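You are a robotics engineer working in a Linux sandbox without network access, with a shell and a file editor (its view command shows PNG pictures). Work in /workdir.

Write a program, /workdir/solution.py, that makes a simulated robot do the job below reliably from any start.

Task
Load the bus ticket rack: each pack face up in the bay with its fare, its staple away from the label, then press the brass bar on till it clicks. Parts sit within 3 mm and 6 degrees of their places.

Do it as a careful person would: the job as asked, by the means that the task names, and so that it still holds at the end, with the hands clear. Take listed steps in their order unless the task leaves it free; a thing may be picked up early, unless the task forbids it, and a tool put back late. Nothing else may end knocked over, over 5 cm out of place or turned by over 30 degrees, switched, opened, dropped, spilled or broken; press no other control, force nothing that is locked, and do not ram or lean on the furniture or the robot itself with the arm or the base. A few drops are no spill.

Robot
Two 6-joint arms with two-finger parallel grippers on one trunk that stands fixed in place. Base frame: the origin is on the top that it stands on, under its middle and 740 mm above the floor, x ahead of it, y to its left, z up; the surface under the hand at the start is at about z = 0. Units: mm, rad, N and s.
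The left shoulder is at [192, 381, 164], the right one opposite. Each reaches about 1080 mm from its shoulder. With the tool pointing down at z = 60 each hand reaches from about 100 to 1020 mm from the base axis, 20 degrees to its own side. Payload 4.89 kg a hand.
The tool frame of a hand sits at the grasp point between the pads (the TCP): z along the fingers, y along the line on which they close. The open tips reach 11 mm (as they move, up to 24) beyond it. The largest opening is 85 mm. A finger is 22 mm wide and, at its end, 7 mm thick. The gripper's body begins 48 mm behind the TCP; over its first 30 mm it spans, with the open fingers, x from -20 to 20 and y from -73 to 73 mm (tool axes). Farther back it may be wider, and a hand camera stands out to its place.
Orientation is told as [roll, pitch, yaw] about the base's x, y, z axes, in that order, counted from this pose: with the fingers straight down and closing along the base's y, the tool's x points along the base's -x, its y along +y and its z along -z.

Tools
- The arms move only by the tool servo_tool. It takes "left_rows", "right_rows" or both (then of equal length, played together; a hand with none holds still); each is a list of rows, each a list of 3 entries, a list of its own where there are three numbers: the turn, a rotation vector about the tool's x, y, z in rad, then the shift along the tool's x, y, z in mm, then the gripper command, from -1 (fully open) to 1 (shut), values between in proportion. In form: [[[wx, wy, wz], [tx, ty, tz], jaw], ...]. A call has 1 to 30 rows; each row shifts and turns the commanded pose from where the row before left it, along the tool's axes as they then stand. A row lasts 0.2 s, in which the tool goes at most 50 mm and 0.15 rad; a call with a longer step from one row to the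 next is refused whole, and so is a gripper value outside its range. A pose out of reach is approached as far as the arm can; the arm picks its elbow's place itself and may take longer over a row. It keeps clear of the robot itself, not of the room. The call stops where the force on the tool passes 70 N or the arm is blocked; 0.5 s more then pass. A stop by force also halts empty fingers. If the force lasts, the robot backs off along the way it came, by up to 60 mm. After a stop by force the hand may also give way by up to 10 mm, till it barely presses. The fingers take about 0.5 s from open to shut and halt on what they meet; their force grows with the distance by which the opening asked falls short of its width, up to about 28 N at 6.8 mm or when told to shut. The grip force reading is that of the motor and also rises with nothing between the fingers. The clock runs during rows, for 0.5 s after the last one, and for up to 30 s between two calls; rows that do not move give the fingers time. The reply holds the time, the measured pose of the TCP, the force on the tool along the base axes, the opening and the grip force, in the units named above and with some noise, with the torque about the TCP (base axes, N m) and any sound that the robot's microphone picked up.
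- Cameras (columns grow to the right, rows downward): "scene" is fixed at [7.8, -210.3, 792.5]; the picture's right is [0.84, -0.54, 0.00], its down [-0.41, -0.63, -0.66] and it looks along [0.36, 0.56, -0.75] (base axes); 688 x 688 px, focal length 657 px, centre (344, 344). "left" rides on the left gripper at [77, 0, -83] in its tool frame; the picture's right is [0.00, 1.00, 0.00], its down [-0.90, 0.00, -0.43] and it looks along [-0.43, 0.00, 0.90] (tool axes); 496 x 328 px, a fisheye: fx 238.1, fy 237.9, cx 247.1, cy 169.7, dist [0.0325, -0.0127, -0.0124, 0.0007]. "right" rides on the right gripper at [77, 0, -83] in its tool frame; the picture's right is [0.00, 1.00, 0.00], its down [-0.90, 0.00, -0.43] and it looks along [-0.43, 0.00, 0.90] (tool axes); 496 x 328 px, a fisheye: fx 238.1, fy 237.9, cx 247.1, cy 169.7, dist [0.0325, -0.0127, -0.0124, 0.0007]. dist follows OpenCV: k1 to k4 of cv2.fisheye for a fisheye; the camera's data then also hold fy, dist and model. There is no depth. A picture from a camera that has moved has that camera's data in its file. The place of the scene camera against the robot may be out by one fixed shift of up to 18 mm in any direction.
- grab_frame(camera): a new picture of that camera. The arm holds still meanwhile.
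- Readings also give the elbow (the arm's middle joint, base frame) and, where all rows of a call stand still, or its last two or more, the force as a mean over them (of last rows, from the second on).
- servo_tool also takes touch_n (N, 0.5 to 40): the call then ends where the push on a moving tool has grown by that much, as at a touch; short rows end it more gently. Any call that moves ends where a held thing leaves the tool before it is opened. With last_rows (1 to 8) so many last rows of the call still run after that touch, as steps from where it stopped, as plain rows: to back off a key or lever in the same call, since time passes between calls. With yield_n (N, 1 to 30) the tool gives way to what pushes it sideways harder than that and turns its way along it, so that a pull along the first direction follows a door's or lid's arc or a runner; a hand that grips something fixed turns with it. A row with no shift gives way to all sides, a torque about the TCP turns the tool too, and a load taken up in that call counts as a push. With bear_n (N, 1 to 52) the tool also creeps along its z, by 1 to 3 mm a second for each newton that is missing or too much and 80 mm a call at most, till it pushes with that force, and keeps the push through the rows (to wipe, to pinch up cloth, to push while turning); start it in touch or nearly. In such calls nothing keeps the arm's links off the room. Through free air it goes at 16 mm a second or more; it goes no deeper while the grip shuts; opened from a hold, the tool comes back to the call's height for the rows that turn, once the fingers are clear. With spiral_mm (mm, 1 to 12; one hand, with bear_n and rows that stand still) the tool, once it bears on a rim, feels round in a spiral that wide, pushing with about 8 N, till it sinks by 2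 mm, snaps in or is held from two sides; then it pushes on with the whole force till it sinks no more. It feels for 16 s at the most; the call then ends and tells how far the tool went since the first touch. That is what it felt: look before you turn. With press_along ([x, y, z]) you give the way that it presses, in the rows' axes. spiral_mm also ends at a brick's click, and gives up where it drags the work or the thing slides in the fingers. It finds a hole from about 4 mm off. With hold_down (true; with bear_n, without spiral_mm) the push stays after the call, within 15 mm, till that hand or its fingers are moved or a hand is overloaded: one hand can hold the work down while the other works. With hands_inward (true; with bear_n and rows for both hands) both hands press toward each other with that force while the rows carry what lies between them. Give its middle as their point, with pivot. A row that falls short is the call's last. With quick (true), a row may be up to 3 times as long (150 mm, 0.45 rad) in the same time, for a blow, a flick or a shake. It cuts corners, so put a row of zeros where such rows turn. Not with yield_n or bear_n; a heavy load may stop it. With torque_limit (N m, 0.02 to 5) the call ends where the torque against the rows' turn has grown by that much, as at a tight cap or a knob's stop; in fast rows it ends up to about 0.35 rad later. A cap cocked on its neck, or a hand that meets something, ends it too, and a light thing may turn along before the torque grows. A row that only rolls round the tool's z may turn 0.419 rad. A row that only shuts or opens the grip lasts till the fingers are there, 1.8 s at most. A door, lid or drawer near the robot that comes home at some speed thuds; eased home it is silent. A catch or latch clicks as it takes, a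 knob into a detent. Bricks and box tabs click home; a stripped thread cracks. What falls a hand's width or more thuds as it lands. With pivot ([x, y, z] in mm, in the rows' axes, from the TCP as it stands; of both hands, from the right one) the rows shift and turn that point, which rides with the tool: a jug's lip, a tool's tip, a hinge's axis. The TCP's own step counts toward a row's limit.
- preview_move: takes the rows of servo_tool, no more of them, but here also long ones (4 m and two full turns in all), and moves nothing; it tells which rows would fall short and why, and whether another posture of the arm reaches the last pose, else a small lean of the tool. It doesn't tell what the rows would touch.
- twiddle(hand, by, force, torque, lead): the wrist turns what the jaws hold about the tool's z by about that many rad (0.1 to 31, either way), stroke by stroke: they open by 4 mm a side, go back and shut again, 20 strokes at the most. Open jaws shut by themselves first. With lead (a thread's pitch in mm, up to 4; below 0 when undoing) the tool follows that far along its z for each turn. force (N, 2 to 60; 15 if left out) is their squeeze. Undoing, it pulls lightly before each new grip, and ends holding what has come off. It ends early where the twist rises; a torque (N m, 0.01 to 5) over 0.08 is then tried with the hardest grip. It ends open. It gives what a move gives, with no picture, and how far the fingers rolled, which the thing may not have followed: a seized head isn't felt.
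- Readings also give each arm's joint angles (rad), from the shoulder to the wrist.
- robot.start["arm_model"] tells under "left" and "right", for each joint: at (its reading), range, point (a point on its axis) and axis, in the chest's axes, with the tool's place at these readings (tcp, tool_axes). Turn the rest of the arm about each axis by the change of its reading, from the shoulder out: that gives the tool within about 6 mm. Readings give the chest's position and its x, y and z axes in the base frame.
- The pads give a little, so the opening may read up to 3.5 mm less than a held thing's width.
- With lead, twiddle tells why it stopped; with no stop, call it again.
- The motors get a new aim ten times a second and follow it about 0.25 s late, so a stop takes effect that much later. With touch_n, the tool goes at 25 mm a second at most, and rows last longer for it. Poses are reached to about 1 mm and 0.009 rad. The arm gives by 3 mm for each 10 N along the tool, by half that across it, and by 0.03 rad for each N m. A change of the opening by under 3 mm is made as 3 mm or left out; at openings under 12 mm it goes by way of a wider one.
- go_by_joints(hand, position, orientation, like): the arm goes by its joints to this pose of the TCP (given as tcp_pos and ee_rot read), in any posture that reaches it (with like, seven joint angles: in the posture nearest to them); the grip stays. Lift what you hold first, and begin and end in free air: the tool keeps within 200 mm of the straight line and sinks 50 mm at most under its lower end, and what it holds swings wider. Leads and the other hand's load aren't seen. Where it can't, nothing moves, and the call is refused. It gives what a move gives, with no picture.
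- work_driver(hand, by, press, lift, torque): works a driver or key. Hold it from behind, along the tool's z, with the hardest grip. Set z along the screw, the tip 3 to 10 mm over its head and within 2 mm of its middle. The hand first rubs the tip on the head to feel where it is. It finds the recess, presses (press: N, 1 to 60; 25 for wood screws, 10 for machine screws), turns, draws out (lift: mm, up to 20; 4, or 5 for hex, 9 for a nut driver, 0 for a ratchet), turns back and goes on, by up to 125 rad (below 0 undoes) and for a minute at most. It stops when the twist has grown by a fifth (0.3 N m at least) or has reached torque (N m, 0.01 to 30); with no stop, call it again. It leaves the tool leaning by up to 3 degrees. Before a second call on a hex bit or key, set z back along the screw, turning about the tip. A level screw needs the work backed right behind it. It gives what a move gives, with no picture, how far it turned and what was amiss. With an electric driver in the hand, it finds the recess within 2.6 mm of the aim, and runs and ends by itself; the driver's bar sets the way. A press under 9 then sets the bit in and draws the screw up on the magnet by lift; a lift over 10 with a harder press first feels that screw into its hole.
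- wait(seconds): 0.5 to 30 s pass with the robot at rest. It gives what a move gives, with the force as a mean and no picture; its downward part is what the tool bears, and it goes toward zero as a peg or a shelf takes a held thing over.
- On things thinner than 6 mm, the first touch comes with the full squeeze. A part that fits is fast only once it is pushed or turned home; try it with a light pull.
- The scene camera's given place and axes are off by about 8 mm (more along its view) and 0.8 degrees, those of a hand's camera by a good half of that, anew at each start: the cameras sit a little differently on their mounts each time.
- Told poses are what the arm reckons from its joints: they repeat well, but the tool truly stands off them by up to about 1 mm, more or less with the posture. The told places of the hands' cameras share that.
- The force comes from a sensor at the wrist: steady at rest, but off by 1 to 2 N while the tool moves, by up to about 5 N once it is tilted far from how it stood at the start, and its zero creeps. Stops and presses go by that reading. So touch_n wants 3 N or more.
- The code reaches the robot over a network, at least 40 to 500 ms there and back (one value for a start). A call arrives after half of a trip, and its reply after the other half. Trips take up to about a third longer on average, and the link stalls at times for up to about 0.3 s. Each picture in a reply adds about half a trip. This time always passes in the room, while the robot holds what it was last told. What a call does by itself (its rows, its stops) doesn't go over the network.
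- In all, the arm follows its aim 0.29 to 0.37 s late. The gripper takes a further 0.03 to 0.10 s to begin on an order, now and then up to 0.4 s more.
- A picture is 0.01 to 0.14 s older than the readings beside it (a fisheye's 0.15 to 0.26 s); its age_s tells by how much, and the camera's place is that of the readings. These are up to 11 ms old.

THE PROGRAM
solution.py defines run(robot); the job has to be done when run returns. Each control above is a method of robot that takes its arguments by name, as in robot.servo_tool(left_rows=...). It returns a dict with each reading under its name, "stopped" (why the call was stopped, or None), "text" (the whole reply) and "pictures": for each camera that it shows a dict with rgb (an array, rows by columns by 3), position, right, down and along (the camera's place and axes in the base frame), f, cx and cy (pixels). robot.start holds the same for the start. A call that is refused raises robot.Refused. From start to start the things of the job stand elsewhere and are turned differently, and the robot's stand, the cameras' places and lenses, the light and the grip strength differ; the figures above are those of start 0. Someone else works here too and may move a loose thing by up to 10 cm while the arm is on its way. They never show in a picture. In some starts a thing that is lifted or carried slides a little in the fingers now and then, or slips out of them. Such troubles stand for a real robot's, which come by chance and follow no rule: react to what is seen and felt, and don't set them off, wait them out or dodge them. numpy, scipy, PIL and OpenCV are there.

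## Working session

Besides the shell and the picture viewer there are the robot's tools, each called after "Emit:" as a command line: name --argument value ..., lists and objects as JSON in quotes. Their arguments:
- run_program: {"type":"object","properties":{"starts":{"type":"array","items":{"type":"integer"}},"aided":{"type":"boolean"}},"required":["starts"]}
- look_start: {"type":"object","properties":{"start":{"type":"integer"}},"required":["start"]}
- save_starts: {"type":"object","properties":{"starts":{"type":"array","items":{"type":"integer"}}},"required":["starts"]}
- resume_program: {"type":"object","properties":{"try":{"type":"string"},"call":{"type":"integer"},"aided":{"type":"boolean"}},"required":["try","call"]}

Start 0 reads:
time: 0.0
left_tcp_pos: [303.7, 776.3, 243.7]
left_ee_rot: [0.0, 0.0, 0.0]
left_wrist_force: [0.0, 0.0, 0.0]
left_moment: [0.0, 0.0, 0.0]
left_gripper_width: 85.2
left_grasp_force: 0.0
left_joint angles: [-1.286, -0.164, 0.0, 1.986, 1.822, 1.571, -1.286]
left_elbow: [46.9, 352.1, 583.1]
right_tcp_pos: [474.8, 5.9, 334.4]
right_ee_rot: [0.0, 0.0, 0.0]
right_wrist_force: [0.0, 0.0, 0.0]
right_moment: [0.0, 0.0, 0.0]
right_gripper_width: 85.2
right_grasp_force: 0.1
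right_joint angles: [0.571, 0.206, 0.0, 1.374, 1.58, 1.571, 0.571]
right_elbow: [129.2, -367.0, 580.0]
chest position: [-0.0, -0.0, 164.0]
chest axes: [[1.0, 0.0, 0.0], [0.0, 1.0, 0.0], [0.0, 0.0, 1.0]]
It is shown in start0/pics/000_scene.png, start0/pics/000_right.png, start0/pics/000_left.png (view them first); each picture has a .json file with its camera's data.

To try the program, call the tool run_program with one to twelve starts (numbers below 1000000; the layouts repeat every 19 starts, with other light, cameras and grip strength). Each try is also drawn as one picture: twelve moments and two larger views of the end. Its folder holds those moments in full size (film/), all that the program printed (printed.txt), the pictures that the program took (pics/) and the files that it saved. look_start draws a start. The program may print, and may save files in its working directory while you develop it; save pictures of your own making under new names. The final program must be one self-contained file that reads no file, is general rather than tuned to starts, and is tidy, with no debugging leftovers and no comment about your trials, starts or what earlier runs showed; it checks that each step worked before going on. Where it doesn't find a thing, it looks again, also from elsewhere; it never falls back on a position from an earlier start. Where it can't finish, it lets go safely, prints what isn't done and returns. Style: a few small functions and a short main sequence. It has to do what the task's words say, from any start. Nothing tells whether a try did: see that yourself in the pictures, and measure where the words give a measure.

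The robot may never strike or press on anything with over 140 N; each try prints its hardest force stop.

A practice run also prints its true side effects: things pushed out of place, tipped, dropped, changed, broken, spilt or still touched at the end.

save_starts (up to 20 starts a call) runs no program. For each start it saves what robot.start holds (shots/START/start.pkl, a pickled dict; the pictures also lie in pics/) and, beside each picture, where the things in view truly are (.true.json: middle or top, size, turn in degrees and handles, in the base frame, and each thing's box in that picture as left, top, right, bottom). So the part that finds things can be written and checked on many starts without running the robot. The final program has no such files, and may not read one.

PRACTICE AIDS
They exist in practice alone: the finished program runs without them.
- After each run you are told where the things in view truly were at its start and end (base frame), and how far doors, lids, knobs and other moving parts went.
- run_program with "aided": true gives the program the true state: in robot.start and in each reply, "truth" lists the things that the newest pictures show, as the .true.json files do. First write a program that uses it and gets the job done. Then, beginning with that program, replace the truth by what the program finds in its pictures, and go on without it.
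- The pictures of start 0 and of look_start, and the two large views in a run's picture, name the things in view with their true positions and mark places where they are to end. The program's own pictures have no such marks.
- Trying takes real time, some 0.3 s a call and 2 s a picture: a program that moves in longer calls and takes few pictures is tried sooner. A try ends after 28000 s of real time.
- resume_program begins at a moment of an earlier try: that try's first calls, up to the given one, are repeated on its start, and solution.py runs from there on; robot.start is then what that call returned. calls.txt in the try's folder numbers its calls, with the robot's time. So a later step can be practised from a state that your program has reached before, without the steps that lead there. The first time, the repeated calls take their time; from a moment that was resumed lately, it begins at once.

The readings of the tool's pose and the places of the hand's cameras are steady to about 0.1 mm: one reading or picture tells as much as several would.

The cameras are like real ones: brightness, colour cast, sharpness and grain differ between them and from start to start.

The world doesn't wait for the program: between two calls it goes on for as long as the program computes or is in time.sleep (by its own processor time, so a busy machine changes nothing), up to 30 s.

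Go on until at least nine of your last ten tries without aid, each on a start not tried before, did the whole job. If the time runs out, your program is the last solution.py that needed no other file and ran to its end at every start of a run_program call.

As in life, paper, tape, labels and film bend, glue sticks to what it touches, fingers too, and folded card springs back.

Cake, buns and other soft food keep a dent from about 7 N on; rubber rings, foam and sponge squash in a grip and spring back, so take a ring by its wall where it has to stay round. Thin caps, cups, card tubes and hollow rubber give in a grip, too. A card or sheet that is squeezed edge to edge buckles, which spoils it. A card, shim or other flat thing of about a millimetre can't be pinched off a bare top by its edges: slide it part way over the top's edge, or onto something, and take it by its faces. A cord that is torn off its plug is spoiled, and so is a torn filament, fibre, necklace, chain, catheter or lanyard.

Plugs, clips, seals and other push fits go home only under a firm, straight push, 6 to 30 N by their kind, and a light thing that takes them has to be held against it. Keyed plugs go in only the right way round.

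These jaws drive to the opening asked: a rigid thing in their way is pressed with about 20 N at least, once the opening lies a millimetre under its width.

```bash
cd /workdir; ls -laR . | head -50; cat start0/pics/*.json; nproc; free -g; python3 -V
```

```text
.:
total 16
drwxr-xr-x  4 agent agent 4096 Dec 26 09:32 .
drwxr-xr-x 22 root  root  4096 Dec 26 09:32 ..
drwxr-xr-x  2 agent agent 4096 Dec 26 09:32 pics
drwxr-xr-x  3 agent agent 4096 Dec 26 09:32 start0

./pics:
total 8
drwxr-xr-x 2 agent agent 4096 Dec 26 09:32 .
drwxr-xr-x 4 agent agent 4096 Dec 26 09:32 ..

./start0:
total 12
drwxr-xr-x 3 agent agent 4096 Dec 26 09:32 .
drwxr-xr-x 4 agent agent 4096 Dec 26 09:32 ..
drwxr-xr-x 2 agent agent 4096 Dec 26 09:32 pics

./start0/pics:
total 1160
drwxr-xr-x 2 agent agent   4096 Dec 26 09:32 .
drwxr-xr-x 3 agent agent   4096 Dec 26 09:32 ..
-rw-r--r-- 1 agent agent    268 Jan  1  1970 000_left.json
-rw-r--r-- 1 agent agent 250111 Jan  1  1970 000_left.png
-rw-r--r-- 1 agent agent    267 Jan  1  1970 000_right.json
-rw-r--r-- 1 agent agent 259549 Jan  1  1970 000_right.png
-rw-r--r-- 1 agent agent    194 Jan  1  1970 000_scene.json
-rw-r--r-- 1 agent agent 649351 Jan  1  1970 000_scene.png
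{"position": [226.7, 776.3, 326.9], "right": [-0.0006, 1.0, 0.0015], "down": [0.903, -0.0001, 0.4296], "along": [0.4296, 0.0016, -0.903], "f": 238.1, "cx": 247.1, "cy": 169.7, "fy": 237.9, "dist": [0.0325, -0.0127, -0.0124, 0.0007], "model": "fisheye", "age_s": 0.224}{"position": [398.4, 5.9, 417.5], "right": [0.0004, 1.0, 0.0012], "down": [0.9029, -0.0009, 0.4298], "along": [0.4298, 0.0009, -0.9029], "f": 238.1, "cx": 247.1, "cy": 169.7, "fy": 237.9, "dist": [0.0325, -0.0127, -0.0124, 0.0007], "model": "fisheye", "age_s": 0.203}{"position": [7.8, -210.3, 792.5], "right": [0.8407, -0.5415, 0.0], "down": [-0.4052, -0.6292, -0.6633], "along": [0.3591, 0.5576, -0.7484], "f": 656.8, "cx": 344.0, "cy": 344.0, "age_s": 0.061}2
               total        used        free      shared  buff/cache   available
Mem:               3           0           3           0           0           3
Swap:              0           0           0
Python 3.13.15
```

View /workdir/start0/pics/000_scene.png

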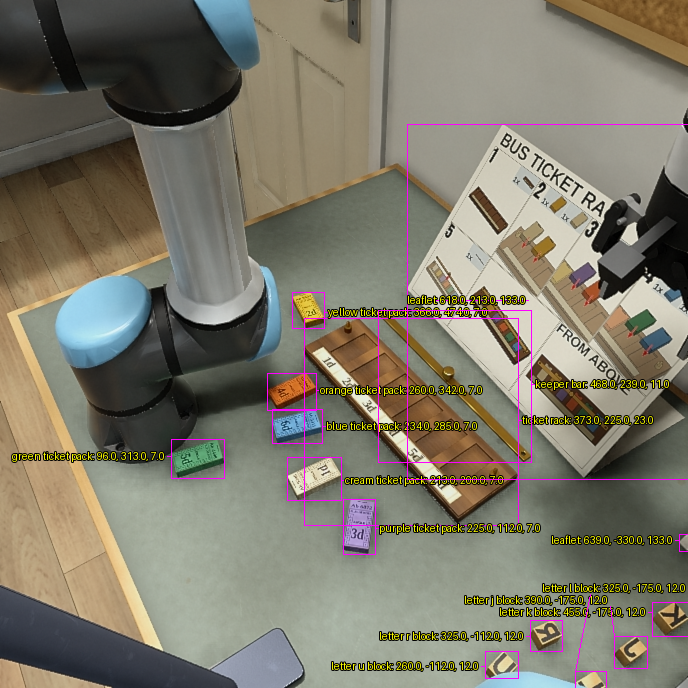

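View /workdir/start0/pics/000_right.png

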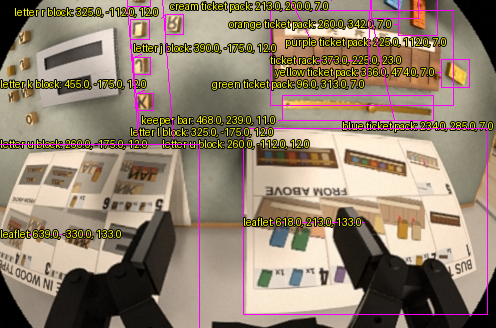

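View /workdir/start0/pics/000_left.png

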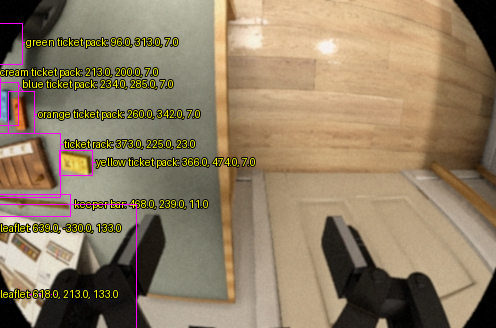

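Emit:
save_starts --starts '[0,1,2,3,4,5,6,7,8,9,10,11,12,13,14,15,16,17,18]'

```text
shots/0: start.pkl, pics/000_scene.true.json, pics/000_right.true.json, pics/000_left.true.json
shots/1: start.pkl, pics/000_scene.true.json, pics/000_right.true.json, pics/000_left.true.json
shots/2: start.pkl, pics/000_scene.true.json, pics/000_right.true.json, pics/000_left.true.json
shots/3: start.pkl, pics/000_scene.true.json, pics/000_right.true.json, pics/000_left.true.json
shots/4: start.pkl, pics/000_scene.true.json, pics/000_right.true.json, pics/000_left.true.json
shots/5: start.pkl, pics/000_scene.true.json, pics/000_right.true.json, pics/000_left.true.json
shots/6: start.pkl, pics/000_scene.true.json, pics/000_right.true.json, pics/000_left.true.json
shots/7: start.pkl, pics/000_scene.true.json, pics/000_right.true.json, pics/000_left.true.json
shots/8: start.pkl, pics/000_scene.true.json, pics/000_right.true.json, pics/000_left.true.json
shots/9: start.pkl, pics/000_scene.true.json, pics/000_right.true.json, pics/000_left.true.json
shots/10: start.pkl, pics/000_scene.true.json, pics/000_right.true.json, pics/000_left.true.json
shots/11: start.pkl, pics/000_scene.true.json, pics/000_right.true.json, pics/000_left.true.json
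shots/12: start.pkl, pics/000_scene.true.json, pics/000_right.true.json, pics/000_left.true.json
shots/13: start.pkl, pics/000_scene.true.json, pics/000_right.true.json, pics/000_left.true.json
shots/14: start.pkl, pics/000_scene.true.json, pics/000_right.true.json, pics/000_left.true.json
shots/15: start.pkl, pics/000_scene.true.json, pics/000_right.true.json, pics/000_left.true.json
shots/16: start.pkl, pics/000_scene.true.json, pics/000_right.true.json, pics/000_left.true.json
shots/17: start.pkl, pics/000_scene.true.json, pics/000_right.true.json, pics/000_left.true.json
shots/18: start.pkl, pics/000_scene.true.json, pics/000_right.true.json, pics/000_left.true.json
```

```bash
cd /workdir; ls -R shots/0; cat shots/0/pics/000_scene.true.json; python3 -c "
import pickle
d=pickle.load(open('shots/0/start.pkl','rb'))
for k,v in d.items():
    if k=='pictures':
        for c,p in v.items(): print(c,{a:(b if a!='rgb' else b.shape) for a,b in p.items()})
    else: print(k,':',v)
"; pip list 2>/dev/null
```

```text
shots/0:
pics
start.pkl

shots/0/pics:
000_left.json
000_left.png
000_left.true.json
000_right.json
000_right.png
000_right.true.json
000_scene.json
000_scene.png
000_scene.true.json
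{"time_s": 0.0, "things": [{"name": "ticket rack", "centre": [373.0, 225.0, 23.0], "size": [350.0, 105.0, 46.0], "yaw": -87.0, "tilt": 0, "foot_top_z": [0.0, 46.0], "box": [304, 318, 518, 525]}, {"name": "cream ticket pack", "centre": [213.0, 200.0, 7.0], "size": [32.0, 64.0, 14.0], "yaw": 85.0, "tilt": 0, "foot_top_z": [0.0, 14.0], "box": [287, 457, 341, 500]}, {"name": "yellow ticket pack", "centre": [366.0, 474.0, 7.0], "size": [32.0, 64.0, 14.0], "yaw": -10.0, "tilt": 0, "foot_top_z": [0.0, 14.0], "box": [292, 292, 324, 328]}, {"name": "purple ticket pack", "centre": [225.0, 112.0, 7.0], "size": [32.0, 64.0, 14.0], "yaw": -42.0, "tilt": 0, "foot_top_z": [0.0, 14.0], "box": [343, 499, 375, 554]}, {"name": "orange ticket pack", "centre": [260.0, 342.0, 7.0], "size": [32.0, 64.0, 14.0], "yaw": -92.0, "tilt": 0, "foot_top_z": [0.0, 14.0], "box": [267, 373, 316, 410]}, {"name": "green ticket pack", "centre": [96.0, 313.0, 7.0], "size": [32.0, 64.0, 14.0], "yaw": -102.0, "tilt": 0, "foot_top_z": [0.0, 14.0], "box": [171, 439, 224, 478]}, {"name": "blue ticket pack", "centre": [234.0, 285.0, 7.0], "size": [32.0, 64.0, 14.0], "yaw": -106.0, "tilt": 0, "foot_top_z": [0.0, 14.0], "box": [272, 409, 322, 443]}, {"name": "keeper bar", "centre": [468.0, 239.0, 11.0], "size": [338.0, 18.0, 22.0], "yaw": -89.0, "tilt": 0, "foot_top_z": [0.0, 22.0], "box": [378, 310, 531, 462]}, {"name": "leaflet", "centre": [618.0, 213.0, 133.0], "size": [420.0, 193.0, 265.0], "yaw": -93.0, "tilt": 0, "foot_top_z": [0.0, 265.0], "box": [407, 124, 688, 479]}, {"name": "letter k block", "centre": [455.0, -175.0, 12.0], "size": [21.0, 25.0, 23.0], "yaw": -95.0, "tilt": 0, "foot_top_z": [0.0, 23.0], "box": [652, 602, 688, 636]}, {"name": "letter r block", "centre": [325.0, -112.0, 12.0], "size": [18.0,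 25.0, 23.0], "yaw": -101.0, "tilt": 0, "foot_top_z": [0.0, 23.0], "box": [530, 620, 562, 651]}, {"name": "letter j block", "centre": [390.0, -175.0, 12.0], "size": [16.0, 25.0, 23.0], "yaw": -93.0, "tilt": 0, "foot_top_z": [0.0, 23.0], "box": [614, 636, 647, 668]}, {"name": "letter l block", "centre": [325.0, -175.0, 12.0], "size": [17.0, 25.0, 23.0], "yaw": -96.0, "tilt": 0, "foot_top_z": [0.0, 23.0], "box": [575, 671, 606, 688]}, {"name": "letter u block", "centre": [260.0, -112.0, 12.0], "size": [20.0, 25.0, 23.0], "yaw": -83.0, "tilt": 0, "foot_top_z": [0.0, 23.0], "box": [485, 651, 518, 678]}, {"name": "letter u block", "centre": [260.0, -175.0, 12.0], "size": [20.0, 25.0, 23.0], "yaw": -101.0, "tilt": 0, "foot_top_z": [0.0, 23.0]}, {"name": "leaflet", "centre": [639.0, -330.0, 133.0], "size": [420.0, 193.0, 265.0], "yaw": -90.0, "tilt": 0, "foot_top_z": [0.0, 265.0], "box": [679, 534, 688, 551]}]}stopped : None
text : time: 0.0
left_tcp_pos: [303.7, 776.3, 243.7]
left_ee_rot: [0.0, 0.0, 0.0]
left_wrist_force: [0.0, 0.0, 0.0]
left_moment: [0.0, 0.0, 0.0]
left_gripper_width: 85.2
left_grasp_force: 0.0
left_joint angles: [-1.286, -0.164, 0.0, 1.986, 1.822, 1.571, -1.286]
left_elbow: [46.9, 352.1, 583.1]
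right_tcp_pos: [474.8, 5.9, 334.4]
right_ee_rot: [0.0, 0.0, 0.0]
right_wrist_force: [0.0, 0.0, 0.0]
right_moment: [0.0, 0.0, 0.0]
right_gripper_width: 85.2
right_grasp_force: 0.1
right_joint angles: [0.571, 0.206, 0.0, 1.374, 1.58, 1.571, 0.571]
right_elbow: [129.2, -367.0, 580.0]
chest position: [-0.0, -0.0, 164.0]
chest axes: [[1.0, 0.0, 0.0], [0.0, 1.0, 0.0], [0.0, 0.0, 1.0]]
time : 0.0
left_tcp_pos : [303.7, 776.3, 243.7]
left_ee_rot : [0.0, 0.0, 0.0]
left_wrist_force : [0.0, 0.0, 0.0]
left_moment : [0.0, 0.0, 0.0]
left_gripper_width : 85.2
left_grasp_force : 0.0
left_joint angles : [-1.286, -0.164, 0.0, 1.986, 1.822, 1.571, -1.286]
left_elbow : [46.9, 352.1, 583.1]
right_tcp_pos : [474.8, 5.9, 334.4]
right_ee_rot : [0.0, 0.0, 0.0]
right_wrist_force : [0.0, 0.0, 0.0]
right_moment : [0.0, 0.0, 0.0]
right_gripper_width : 85.2
right_grasp_force : 0.1
right_joint angles : [0.571, 0.206, 0.0, 1.374, 1.58, 1.571, 0.571]
right_elbow : [129.2, -367.0, 580.0]
chest position : [-0.0, -0.0, 164.0]
chest axes : [[1.0, 0.0, 0.0], [0.0, 1.0, 0.0], [0.0, 0.0, 1.0]]
scene {'position': array([   7.8, -210.3,  792.5]), 'right': array([ 0.8407, -0.5415,  0.    ]), 'down': array([-0.4052, -0.6292, -0.6633]), 'along': array([ 0.3591,  0.5576, -0.7484]), 'f': 656.8, 'cx': 344.0, 'cy': 344.0, 'age_s': 0.061, 'rgb': (688, 688, 3)}
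right {'position': array([398.4,   5.9, 417.5]), 'right': array([4.0e-04, 1.0e+00, 1.2e-03]), 'down': array([ 9.029e-01, -9.000e-04,  4.298e-01]), 'along': array([ 4.298e-01,  9.000e-04, -9.029e-01]), 'f': 238.1, 'cx': 247.1, 'cy': 169.7, 'fy': 237.9, 'dist': array([ 0.0325, -0.0127, -0.0124,  0.0007]), 'model': 'fisheye', 'age_s': 0.203, 'rgb': (328, 496, 3)}
left {'position': array([226.7, 776.3, 326.9]), 'right': array([-6.0e-04,  1.0e+00,  1.5e-03]), 'down': array([ 9.030e-01, -1.000e-04,  4.296e-01]), 'along': array([ 0.4296,  0.0016, -0.903 ]), 'f': 238.1, 'cx': 247.1, 'cy': 169.7, 'fy': 237.9, 'dist': array([ 0.0325, -0.0127, -0.0124,  0.0007]), 'model': 'fisheye', 'age_s': 0.224, 'rgb': (328, 496, 3)}
arm_model : {'left': {'at': [-1.28666, -0.16371, 0.0, 1.98549, 1.82195, 1.57062, -1.28596], 'range': [[-2.96706, 2.96706], [-1.65806, 1.95477], [0.0, 0.0], [0.03491, 2.86234], [-1.15192, 4.76475], [-2.96706, 2.96706], [-3.05433, 3.05433]], 'point': [[60.0, 420.0, 0.0], [192.5, 381.3, 0.0], [192.5, 381.3, 0.0], [47.3, 351.5, 419.3], [153.7, 716.0, 322.0], [275.7, 680.4, 322.0], [303.7, 776.4, 222.0]], 'axis': [[0.0, 0.0, -1.0], [-0.9599, 0.2804, 0.0], [0.0, 0.0, 0.0], [-0.9599, 0.2804, 0.0], [0.9599, -0.2804, 0.0], [0.2804, 0.9599, 0.0002], [-0.0002, -0.0001, 1.0]], 'slides': [False, False, False, False, False, False, False], 'tcp': [303.7, 776.4, 80.0], 'tool_axes': [[-1.0, -0.0006, -0.0002], [-0.0006, 1.0, 0.0001], [0.0002, 0.0001, -1.0]]}, 'right': {'at': [0.57107, 0.20647, 0.0, 1.3734, 1.57987, 1.5708, 0.57142], 'range': [[-2.96706, 2.96706], [-1.65806, 1.95477], [0.0, 0.0], [0.03491, 2.86234], [-1.15192, 4.76475], [-2.96706, 2.96706], [-3.05433, 3.05433]], 'point': [[60.0, -420.0, 0.0], [-14.6, -303.9, 0.0], [-14.6, -303.9, 0.0], [129.5, -367.0, 416.0], [459.3,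 -155.1, 412.5], [390.6, -48.3, 412.5], [474.8, 5.8, 312.5]], 'axis': [[0.0, 0.0, 1.0], [-0.5406, 0.8413, 0.0], [0.0, 0.0, 0.0], [-0.5406, 0.8413, 0.0], [0.5406, -0.8413, 0.0], [-0.8413, -0.5406, 0.0], [0.0, 0.0, -1.0]], 'slides': [False, False, False, False, False, False, False], 'tcp': [474.8, 5.8, 170.4], 'tool_axes': [[-1.0, 0.0002, 0.0], [0.0002, 1.0, 0.0], [0.0, 0.0, -1.0]]}}
```

```bash
cd /workdir; mkdir -p v; python3 -c "
import pickle,json,numpy as np
from PIL import Image
ims=[]
for s in range(19):
    d=pickle.load(open(f'shots/{s}/start.pkl','rb'))
    ims.append(d['pictures']['scene']['rgb'])
    print('==',s,d['left_tcp_pos'],d['left_ee_rot'],d['right_tcp_pos'],d['right_ee_rot'],d['pictures']['scene']['position'],d['pictures']['scene']['along'],d['pictures']['scene']['f'], d['chest position'])
    th={}
    for c in ['scene','left','right']:
        for t in json.load(open(f'shots/{s}/pics/000_{c}.true.json'))['things']:
            th.setdefault((t['name'],tuple(t['centre'])),[t,''])[1]+=c[0] if 'box' in t else '-'
    for (n,c),(t,w) in th.items():
        if 'block' not in n: print('   ',n,c,t['size'],t['yaw'],t['tilt'],w)
for k in range(0,19,4):
    a=ims[k:k+4]
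    while len(a)<4: a.append(a[0]*0)
    Image.fromarray(np.vstack([np.hstack(a[:2]),np.hstack(a[2:])])).save(f'v/m{k}.png')
"
```

```text
== 0 [303.7, 776.3, 243.7] [0.0, 0.0, 0.0] [474.8, 5.9, 334.4] [0.0, 0.0, 0.0] [   7.8 -210.3  792.5] [ 0.3591  0.5576 -0.7484] 656.8 [-0.0, -0.0, 164.0]
    ticket rack (373.0, 225.0, 23.0) [350.0, 105.0, 46.0] -87.0 0 slr
    cream ticket pack (213.0, 200.0, 7.0) [32.0, 64.0, 14.0] 85.0 0 slr
    yellow ticket pack (366.0, 474.0, 7.0) [32.0, 64.0, 14.0] -10.0 0 slr
    purple ticket pack (225.0, 112.0, 7.0) [32.0, 64.0, 14.0] -42.0 0 s-r
    orange ticket pack (260.0, 342.0, 7.0) [32.0, 64.0, 14.0] -92.0 0 slr
    green ticket pack (96.0, 313.0, 7.0) [32.0, 64.0, 14.0] -102.0 0 slr
    blue ticket pack (234.0, 285.0, 7.0) [32.0, 64.0, 14.0] -106.0 0 slr
    keeper bar (468.0, 239.0, 11.0) [338.0, 18.0, 22.0] -89.0 0 slr
    leaflet (618.0, 213.0, 133.0) [420.0, 193.0, 265.0] -93.0 0 slr
    leaflet (639.0, -330.0, 133.0) [420.0, 193.0, 265.0] -90.0 0 slr
== 1 [397.9, 493.5, 254.6] [0.0, 0.0, 0.0] [387.6, 34.9, 327.1] [0.0, -0.002, 0.0] [ 71.3   2.1 973. ] [ 0.2665  0.239  -0.9337] 832.7 [0.0, 0.0, 164.0]
    ticket rack (371.0, 253.0, 23.0) [350.0, 105.0, 46.0] -88.0 0 slr
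    cream ticket pack (142.0, 242.0, 7.0) [32.0, 64.0, 14.0] 162.0 0 slr
    yellow ticket pack (229.0, 269.0, 7.0) [32.0, 64.0, 14.0] -168.0 0 slr
    purple ticket pack (194.0, -40.0, 7.0) [32.0, 64.0, 14.0] 24.0 0 slr
    orange ticket pack (169.0, 349.0, 7.0) [32.0, 64.0, 14.0] 99.0 0 -lr
    green ticket pack (205.0, 61.0, 7.0) [32.0, 64.0, 14.0] 25.0 0 slr
    blue ticket pack (260.0, 458.0, 7.0) [32.0, 64.0, 14.0] -102.0 0 slr
    keeper bar (470.0, 341.0, 11.0) [338.0, 18.0, 22.0] 91.0 0 slr
    leaflet (627.0, 280.0, 133.0) [420.0, 193.0, 265.0] -90.0 0 slr
== 2 [306.0, 778.8, 329.3] [0.0, 0.0, 0.0] [474.7, 7.7, 300.9] [0.002, -0.002, 0.0] [ 157.6 -312.7  785.1] [ 0.1027  0.6853 -0.721 ] 650.5 [-0.2, -0.1, 164.0]
    ticket rack (378.0, 248.0, 23.0) [350.0, 105.0, 46.0] -90.0 0 slr
    cream ticket pack (198.0, 410.0, 7.0) [32.0, 64.0, 14.0] -88.0 0 slr
    yellow ticket pack (248.0, 336.0, 7.0) [32.0, 64.0, 14.0] -72.0 0 slr
    purple ticket pack (248.0, 248.0, 7.0) [32.0, 64.0, 14.0] -14.0 0 slr
    orange ticket pack (353.0, 526.0, 7.0) [32.0, 64.0, 14.0] 4.0 0 slr
    green ticket pack (264.0, 147.0, 7.0) [32.0, 64.0, 14.0] -60.0 0 s-r
    blue ticket pack (174.0, 181.0, 7.0) [32.0, 64.0, 14.0] 171.0 0 s-r
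    keeper bar (480.0, 298.0, 11.0) [338.0, 18.0, 22.0] -93.0 0 slr
    leaflet (622.0, 161.0, 133.0) [420.0, 193.0, 265.0] -88.0 0 slr
    leaflet (639.0, -330.0, 133.0) [420.0, 193.0, 265.0] -90.0 0 -lr
== 3 [307.5, 780.4, 337.1] [0.0, 0.0, 0.0] [386.8, 42.8, 350.9] [0.0, 0.0, -0.002] [ 129.4 -262.7  777.1] [ 0.1326  0.5901 -0.7963] 613.1 [0.1, 0.2, 164.1]
    ticket rack (383.0, 228.0, 23.0) [350.0, 105.0, 46.0] -91.0 0 slr
    cream ticket pack (277.0, 386.0, 7.0) [32.0, 64.0, 14.0] -87.0 0 slr
    yellow ticket pack (167.0, 216.0, 7.0) [32.0, 64.0, 14.0] -174.0 0 s-r
    purple ticket pack (239.0, 67.0, 7.0) [32.0, 64.0, 14.0] 156.0 0 s-r
    orange ticket pack (204.0, 427.0, 7.0) [32.0, 64.0, 14.0] 170.0 0 slr
    green ticket pack (266.0, 150.0, 7.0) [32.0, 64.0, 14.0] -85.0 0 slr
    blue ticket pack (219.0, 321.0, 7.0) [32.0, 64.0, 14.0] -109.0 0 slr
    keeper bar (491.0, 268.0, 11.0) [338.0, 18.0, 22.0] -96.0 0 slr
    leaflet (634.0, 220.0, 133.0) [420.0, 193.0, 265.0] -90.0 0 slr
== 4 [350.6, 486.1, 260.2] [0.0, 0.0, -0.003] [387.1, 27.4, 349.2] [0.0, 0.0, 0.0] [ 142.  -515.2  448.2] [ 0.13    0.9048 -0.4054] 614.9 [0.1, 0.2, 164.0]
    ticket rack (379.0, 189.0, 23.0) [350.0, 105.0, 46.0] -86.0 0 slr
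    cream ticket pack (289.0, 518.0, 7.0) [32.0, 64.0, 14.0] -64.0 0 slr
    yellow ticket pack (250.0, 255.0, 7.0) [32.0, 64.0, 14.0] 179.0 0 slr
    purple ticket pack (269.0, 1.0, 7.0) [32.0, 64.0, 14.0] 9.0 0 slr
    orange ticket pack (195.0, 353.0, 7.0) [32.0, 64.0, 14.0] 100.0 0 slr
    green ticket pack (256.0, 141.0, 7.0) [32.0, 64.0, 14.0] -59.0 0 slr
    blue ticket pack (147.0, 280.0, 7.0) [32.0, 64.0, 14.0] 113.0 0 slr
    keeper bar (514.0, 290.0, 11.0) [338.0, 18.0, 22.0] -91.0 0 slr
    leaflet (643.0, 213.0, 133.0) [420.0, 193.0, 265.0] -91.0 0 slr
== 5 [358.1, 546.8, 264.9] [0.002, -0.002, 0.0] [467.0, 87.7, 305.9] [-0.002, -0.002, 0.0] [149.  486.3 968.5] [ 0.2269 -0.3282 -0.917 ] 809.0 [0.1, -0.1, 163.9]
    ticket rack (382.0, 219.0, 23.0) [350.0, 105.0, 46.0] -91.0 0 slr
    cream ticket pack (186.0, 152.0, 7.0) [32.0, 64.0, 14.0] 55.0 0 slr
    yellow ticket pack (263.0, 243.0, 7.0) [32.0, 64.0, 14.0] -113.0 0 slr
    purple ticket pack (376.0, -52.0, 7.0) [32.0, 64.0, 14.0] -22.0 0 slr
    orange ticket pack (218.0, 370.0, 7.0) [32.0, 64.0, 14.0] -76.0 0 slr
    green ticket pack (273.0, -5.0, 7.0) [32.0, 64.0, 14.0] -104.0 0 slr
    blue ticket pack (135.0, 20.0, 7.0) [32.0, 64.0, 14.0] -177.0 0 s-r
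    keeper bar (466.0, 169.0, 11.0) [338.0, 18.0, 22.0] -91.0 0 slr
    leaflet (640.0, 258.0, 133.0) [420.0, 193.0, 265.0] -92.0 0 slr
== 6 [415.4, 553.2, 287.2] [0.0, 0.0, 0.0] [384.7, 51.6, 324.6] [0.0, 0.0, 0.0] [-144.7 -141.3  836.5] [ 0.4266  0.4407 -0.7898] 629.6 [-0.1, -0.1, 164.1]
    ticket rack (371.0, 255.0, 23.0) [350.0, 105.0, 46.0] -95.0 0 slr
    cream ticket pack (246.0, 280.0, 7.0) [32.0, 64.0, 14.0] 68.0 0 slr
    yellow ticket pack (240.0, 216.0, 7.0) [32.0, 64.0, 14.0] 95.0 0 slr
    purple ticket pack (142.0, 124.0, 7.0) [32.0, 64.0, 14.0] 154.0 0 slr
    orange ticket pack (112.0, 287.0, 7.0) [32.0, 64.0, 14.0] 132.0 0 slr
    green ticket pack (265.0, -62.0, 7.0) [32.0, 64.0, 14.0] -89.0 0 slr
    blue ticket pack (399.0, -34.0, 7.0) [32.0, 64.0, 14.0] 1.0 0 slr
    keeper bar (473.0, 260.0, 11.0) [338.0, 18.0, 22.0] -91.0 0 slr
    leaflet (639.0, 248.0, 133.0) [420.0, 193.0, 265.0] -91.0 0 slr
== 7 [445.1, 584.5, 256.7] [0.0, -0.002, 0.0] [473.8, 23.3, 268.1] [0.0, 0.0, 0.0] [ 97.4 107.1 959.8] [ 0.2303  0.1231 -0.9653] 707.3 [0.1, -0.0, 163.9]
    ticket rack (377.0, 230.0, 23.0) [350.0, 105.0, 46.0] -90.0 0 slr
    cream ticket pack (283.0, -15.0, 7.0) [32.0, 64.0, 14.0] -50.0 0 slr
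    yellow ticket pack (220.0, 183.0, 7.0) [32.0, 64.0, 14.0] 89.0 0 slr
    purple ticket pack (189.0, 79.0, 7.0) [32.0, 64.0, 14.0] -72.0 0 slr
    orange ticket pack (329.0, 462.0, 7.0) [32.0, 64.0, 14.0] 168.0 0 slr
    green ticket pack (287.0, 238.0, 7.0) [32.0, 64.0, 14.0] -4.0 0 slr
    blue ticket pack (235.0, 366.0, 7.0) [32.0, 64.0, 14.0] 63.0 0 slr
    keeper bar (478.0, 205.0, 11.0) [338.0, 18.0, 22.0] -89.0 0 slr
    leaflet (610.0, 225.0, 133.0) [420.0, 193.0, 265.0] -90.0 0 slr
    leaflet (639.0, -330.0, 133.0) [420.0, 193.0, 265.0] -90.0 0 slr
== 8 [471.5, 620.9, 268.9] [0.0, 0.0, 0.0] [388.0, 14.2, 334.2] [-0.002, 0.0, 0.002] [  53.  -320.1  757.4] [ 0.2973  0.654  -0.6956] 791.8 [-0.1, 0.1, 164.0]
    ticket rack (388.0, 232.0, 23.0) [350.0, 105.0, 46.0] -93.0 0 slr
    cream ticket pack (249.0, 441.0, 7.0) [32.0, 64.0, 14.0] -73.0 0 slr
    yellow ticket pack (293.0, 314.0, 7.0) [32.0, 64.0, 14.0] 174.0 0 slr
    purple ticket pack (461.0, -26.0, 7.0) [32.0, 64.0, 14.0] -49.0 0 slr
    orange ticket pack (270.0, 19.0, 7.0) [32.0, 64.0, 14.0] -46.0 0 s-r
    green ticket pack (199.0, 357.0, 7.0) [32.0, 64.0, 14.0] -136.0 0 slr
    blue ticket pack (278.0, 140.0, 7.0) [32.0, 64.0, 14.0] -166.0 0 slr
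    keeper bar (482.0, 276.0, 11.0) [338.0, 18.0, 22.0] -90.0 0 slr
    leaflet (625.0, 261.0, 133.0) [420.0, 193.0, 265.0] -93.0 0 slr
== 9 [298.1, 771.9, 242.3] [0.0, 0.0, 0.0] [474.6, 10.1, 320.5] [0.0, 0.0, 0.0] [ 136. -224.  869.] [ 0.1118  0.5473 -0.8295] 626.0 [-0.1, -0.1, 163.9]
    ticket rack (384.0, 257.0, 23.0) [350.0, 105.0, 46.0] -88.0 0 slr
    cream ticket pack (295.0, 14.0, 7.0) [32.0, 64.0, 14.0] -169.0 0 s-r
    yellow ticket pack (139.0, 262.0, 7.0) [32.0, 64.0, 14.0] -78.0 0 slr
    purple ticket pack (259.0, 162.0, 7.0) [32.0, 64.0, 14.0] -81.0 0 slr
    orange ticket pack (344.0, 538.0, 7.0) [32.0, 64.0, 14.0] -128.0 0 slr
    green ticket pack (160.0, 2.0, 7.0) [32.0, 64.0, 14.0] 127.0 0 s-r
    blue ticket pack (233.0, 278.0, 7.0) [32.0, 64.0, 14.0] -45.0 0 slr
    keeper bar (488.0, 183.0, 11.0) [338.0, 18.0, 22.0] -94.0 0 slr
    leaflet (641.0, 235.0, 133.0) [420.0, 193.0, 265.0] -91.0 0 slr
    leaflet (639.0, -330.0, 133.0) [420.0, 193.0, 265.0] -90.0 0 slr
== 10 [441.1, 459.5, 338.1] [0.0, 0.0, 0.0] [473.1, 34.0, 280.6] [0.0, 0.0, 0.002] [-150.7 -195.6  855.7] [ 0.4323  0.4782 -0.7645] 704.8 [0.0, 0.0, 164.0]
    ticket rack (378.0, 194.0, 23.0) [350.0, 105.0, 46.0] -90.0 0 slr
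    cream ticket pack (197.0, 345.0, 7.0) [32.0, 64.0, 14.0] -166.0 0 slr
    yellow ticket pack (324.0, 475.0, 7.0) [32.0, 64.0, 14.0] 26.0 0 slr
    purple ticket pack (185.0, 70.0, 7.0) [32.0, 64.0, 14.0] -42.0 0 slr
    orange ticket pack (123.0, 239.0, 7.0) [32.0, 64.0, 14.0] -39.0 0 slr
    green ticket pack (234.0, 245.0, 7.0) [32.0, 64.0, 14.0] -57.0 0 slr
    blue ticket pack (242.0, -28.0, 7.0) [32.0, 64.0, 14.0] 152.0 0 slr
    keeper bar (494.0, 128.0, 11.0) [338.0, 18.0, 22.0] -102.0 0 slr
    leaflet (650.0, 213.0, 133.0) [420.0, 193.0, 265.0] -90.0 0 slr
    leaflet (639.0, -330.0, 133.0) [420.0, 193.0, 265.0] -90.0 0 -lr
== 11 [443.6, 479.8, 282.2] [0.0, 0.0, 0.0] [560.3, 16.9, 308.6] [0.0, 0.0, 0.0] [-500.2 -476.8  781.2] [ 0.6002  0.6003 -0.5285] 945.1 [-0.1, 0.3, 164.0]
    ticket rack (367.0, 162.0, 23.0) [350.0, 105.0, 46.0] 91.0 0 slr
    cream ticket pack (173.0, 158.0, 7.0) [32.0, 64.0, 14.0] -170.0 0 slr
    yellow ticket pack (256.0, 297.0, 7.0) [32.0, 64.0, 14.0] 99.0 0 slr
    purple ticket pack (133.0, 248.0, 7.0) [32.0, 64.0, 14.0] -168.0 0 sl-
    orange ticket pack (183.0, 370.0, 7.0) [32.0, 64.0, 14.0] -49.0 0 slr
    green ticket pack (247.0, 155.0, 7.0) [32.0, 64.0, 14.0] 21.0 0 slr
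    blue ticket pack (283.0, -82.0, 7.0) [32.0, 64.0, 14.0] -7.0 0 slr
    keeper bar (481.0, 103.0, 11.0) [338.0, 18.0, 22.0] 93.0 0 slr
    leaflet (629.0, 184.0, 133.0) [420.0, 193.0, 265.0] -93.0 0 slr
== 12 [379.0, 480.6, 263.4] [0.0, 0.0, 0.0] [467.6, 81.6, 335.4] [-0.002, 0.0, 0.002] [110.8 105.2 973.3] [ 0.1834  0.0726 -0.9804] 741.9 [0.1, -0.0, 163.9]
    ticket rack (391.0, 246.0, 23.0) [350.0, 105.0, 46.0] -91.0 0 slr
    cream ticket pack (186.0, 228.0, 7.0) [32.0, 64.0, 14.0] 93.0 0 slr
    yellow ticket pack (175.0, 323.0, 7.0) [32.0, 64.0, 14.0] -127.0 0 -lr
    purple ticket pack (274.0, 294.0, 7.0) [32.0, 64.0, 14.0] 174.0 0 slr
    orange ticket pack (150.0, 164.0, 7.0) [32.0, 64.0, 14.0] 72.0 0 slr
    green ticket pack (260.0, 153.0, 7.0) [32.0, 64.0, 14.0] -29.0 0 slr
    blue ticket pack (269.0, 21.0, 7.0) [32.0, 64.0, 14.0] -60.0 0 slr
    keeper bar (481.0, 231.0, 11.0) [338.0, 18.0, 22.0] -89.0 0 slr
    leaflet (626.0, 227.0, 133.0) [420.0, 193.0, 265.0] -86.0 0 slr
== 13 [453.4, 489.8, 290.2] [0.002, 0.0, 0.002] [471.9, 49.6, 269.5] [0.0, 0.0, 0.0] [-284.1 -288.3  566.9] [ 0.5825  0.6466 -0.4926] 674.0 [0.1, 0.2, 164.1]
    ticket rack (384.0, 220.0, 23.0) [350.0, 105.0, 46.0] -90.0 0 slr
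    cream ticket pack (276.0, 437.0, 7.0) [32.0, 64.0, 14.0] 158.0 0 -lr
    yellow ticket pack (263.0, 259.0, 7.0) [32.0, 64.0, 14.0] -153.0 0 slr
    purple ticket pack (275.0, -5.0, 7.0) [32.0, 64.0, 14.0] -83.0 0 slr
    orange ticket pack (281.0, 148.0, 7.0) [32.0, 64.0, 14.0] -174.0 0 slr
    green ticket pack (117.0, 126.0, 7.0) [32.0, 64.0, 14.0] 154.0 0 slr
    blue ticket pack (155.0, 346.0, 7.0) [32.0, 64.0, 14.0] 159.0 0 slr
    keeper bar (473.0, 171.0, 11.0) [338.0, 18.0, 22.0] -93.0 0 slr
    leaflet (623.0, 275.0, 133.0) [420.0, 193.0, 265.0] -91.0 0 slr
== 14 [422.5, 539.7, 333.6] [0.0, 0.0, 0.0] [552.9, 97.2, 245.6] [0.0, 0.0, 0.0] [ 106.6   93.2 1001.7] [ 0.1634  0.1404 -0.9765] 549.8 [0.1, -0.1, 163.9]
    ticket rack (377.0, 230.0, 23.0) [350.0, 105.0, 46.0] -90.0 0 slr
    cream ticket pack (186.0, 240.0, 7.0) [32.0, 64.0, 14.0] -178.0 0 sl-
    yellow ticket pack (299.0, 518.0, 7.0) [32.0, 64.0, 14.0] -148.0 0 slr
    purple ticket pack (393.0, -42.0, 7.0) [32.0, 64.0, 14.0] 20.0 0 slr
    orange ticket pack (250.0, 395.0, 7.0) [32.0, 64.0, 14.0] -37.0 0 slr
    green ticket pack (271.0, 87.0, 7.0) [32.0, 64.0, 14.0] 104.0 0 slr
    blue ticket pack (158.0, 21.0, 7.0) [32.0, 64.0, 14.0] 54.0 0 sl-
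    keeper bar (485.0, 285.0, 11.0) [338.0, 18.0, 22.0] -94.0 0 slr
    leaflet (626.0, 131.0, 133.0) [420.0, 193.0, 265.0] -89.0 0 slr
== 15 [448.2, 547.7, 286.8] [0.0, 0.0, 0.0] [473.9, 20.7, 245.6] [0.0, 0.0, 0.0] [  87.9  -13.6 1004.1] [ 0.1826  0.3374 -0.9235] 689.7 [0.0, -0.1, 163.9]
    ticket rack (374.0, 203.0, 23.0) [350.0, 105.0, 46.0] -88.0 0 slr
    cream ticket pack (274.0, 267.0, 7.0) [32.0, 64.0, 14.0] -5.0 0 slr
    yellow ticket pack (170.0, 364.0, 7.0) [32.0, 64.0, 14.0] 151.0 0 -lr
    purple ticket pack (238.0, -27.0, 7.0) [32.0, 64.0, 14.0] 141.0 0 slr
    orange ticket pack (251.0, 128.0, 7.0) [32.0, 64.0, 14.0] -170.0 0 slr
    green ticket pack (148.0, 144.0, 7.0) [32.0, 64.0, 14.0] 103.0 0 slr
    blue ticket pack (262.0, 366.0, 7.0) [32.0, 64.0, 14.0] -78.0 0 slr
    keeper bar (484.0, 85.0, 11.0) [338.0, 18.0, 22.0] -89.0 0 slr
    leaflet (631.0, 144.0, 133.0) [420.0, 193.0, 265.0] -88.0 0 slr
== 16 [428.8, 630.7, 336.2] [0.0, 0.0, 0.0] [471.8, 52.5, 281.8] [0.0, -0.002, 0.0] [-276.  -242.9 1128.9] [ 0.4498  0.435  -0.78  ] 945.1 [0.1, -0.2, 164.0]
    ticket rack (382.0, 194.0, 23.0) [350.0, 105.0, 46.0] -88.0 0 slr
    cream ticket pack (273.0, 192.0, 7.0) [32.0, 64.0, 14.0] 100.0 0 slr
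    yellow ticket pack (172.0, 340.0, 7.0) [32.0, 64.0, 14.0] -7.0 0 slr
    purple ticket pack (159.0, 27.0, 7.0) [32.0, 64.0, 14.0] -40.0 0 slr
    orange ticket pack (462.0, 452.0, 7.0) [32.0, 64.0, 14.0] -161.0 0 slr
    green ticket pack (190.0, 123.0, 7.0) [32.0, 64.0, 14.0] -154.0 0 slr
    blue ticket pack (190.0, 218.0, 7.0) [32.0, 64.0, 14.0] -88.0 0 slr
    keeper bar (491.0, 225.0, 11.0) [338.0, 18.0, 22.0] 94.0 0 slr
    leaflet (646.0, 191.0, 133.0) [420.0, 193.0, 265.0] -89.0 0 slr
== 17 [446.2, 620.9, 326.1] [0.0, 0.0, 0.0] [472.6, 44.7, 301.0] [-0.002, 0.0, 0.0] [  30.1 -167.5  902.2] [ 0.2863  0.4833 -0.8274] 621.4 [-0.1, -0.2, 164.0]
    ticket rack (363.0, 201.0, 23.0) [350.0, 105.0, 46.0] -80.0 0 slr
    cream ticket pack (133.0, 3.0, 7.0) [32.0, 64.0, 14.0] -99.0 0 s-r
    yellow ticket pack (322.0, 516.0, 7.0) [32.0, 64.0, 14.0] 59.0 0 slr
    purple ticket pack (230.0, 114.0, 7.0) [32.0, 64.0, 14.0] 176.0 0 slr
    orange ticket pack (187.0, 379.0, 7.0) [32.0, 64.0, 14.0] 34.0 0 -lr
    green ticket pack (105.0, 123.0, 7.0) [32.0, 64.0, 14.0] 11.0 0 s-r
    blue ticket pack (231.0, 225.0, 7.0) [32.0, 64.0, 14.0] -153.0 0 slr
    keeper bar (472.0, 260.0, 11.0) [338.0, 18.0, 22.0] -89.0 0 slr
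    leaflet (622.0, 134.0, 133.0) [420.0, 193.0, 265.0] -86.0 0 slr
== 18 [415.2, 625.2, 292.6] [0.003, 0.0, 0.003] [472.4, 43.7, 242.8] [-0.002, 0.0, 0.002] [-146.9 -212.9  697.5] [ 0.5725  0.4744 -0.6687] 945.1 [-0.1, 0.0, 164.0]
    ticket rack (391.0, 241.0, 23.0) [350.0, 105.0, 46.0] -93.0 0 slr
    cream ticket pack (167.0, 207.0, 7.0) [32.0, 64.0, 14.0] 43.0 0 slr
    yellow ticket pack (273.0, 553.0, 7.0) [32.0, 64.0, 14.0] -160.0 0 -lr
    purple ticket pack (432.0, 14.0, 7.0) [32.0, 64.0, 14.0] -79.0 0 slr
    orange ticket pack (272.0, 345.0, 7.0) [32.0, 64.0, 14.0] -129.0 0 slr
    green ticket pack (210.0, 92.0, 7.0) [32.0, 64.0, 14.0] -7.0 0 slr
    blue ticket pack (314.0, -54.0, 7.0) [32.0, 64.0, 14.0] -116.0 0 slr
    keeper bar (480.0, 230.0, 11.0) [338.0, 18.0, 22.0] -88.0 0 slr
    leaflet (619.0, 312.0, 133.0) [420.0, 193.0, 265.0] -93.0 0 slr
    leaflet (639.0, -330.0, 133.0) [420.0, 193.0, 265.0] -90.0 0 -lr
```

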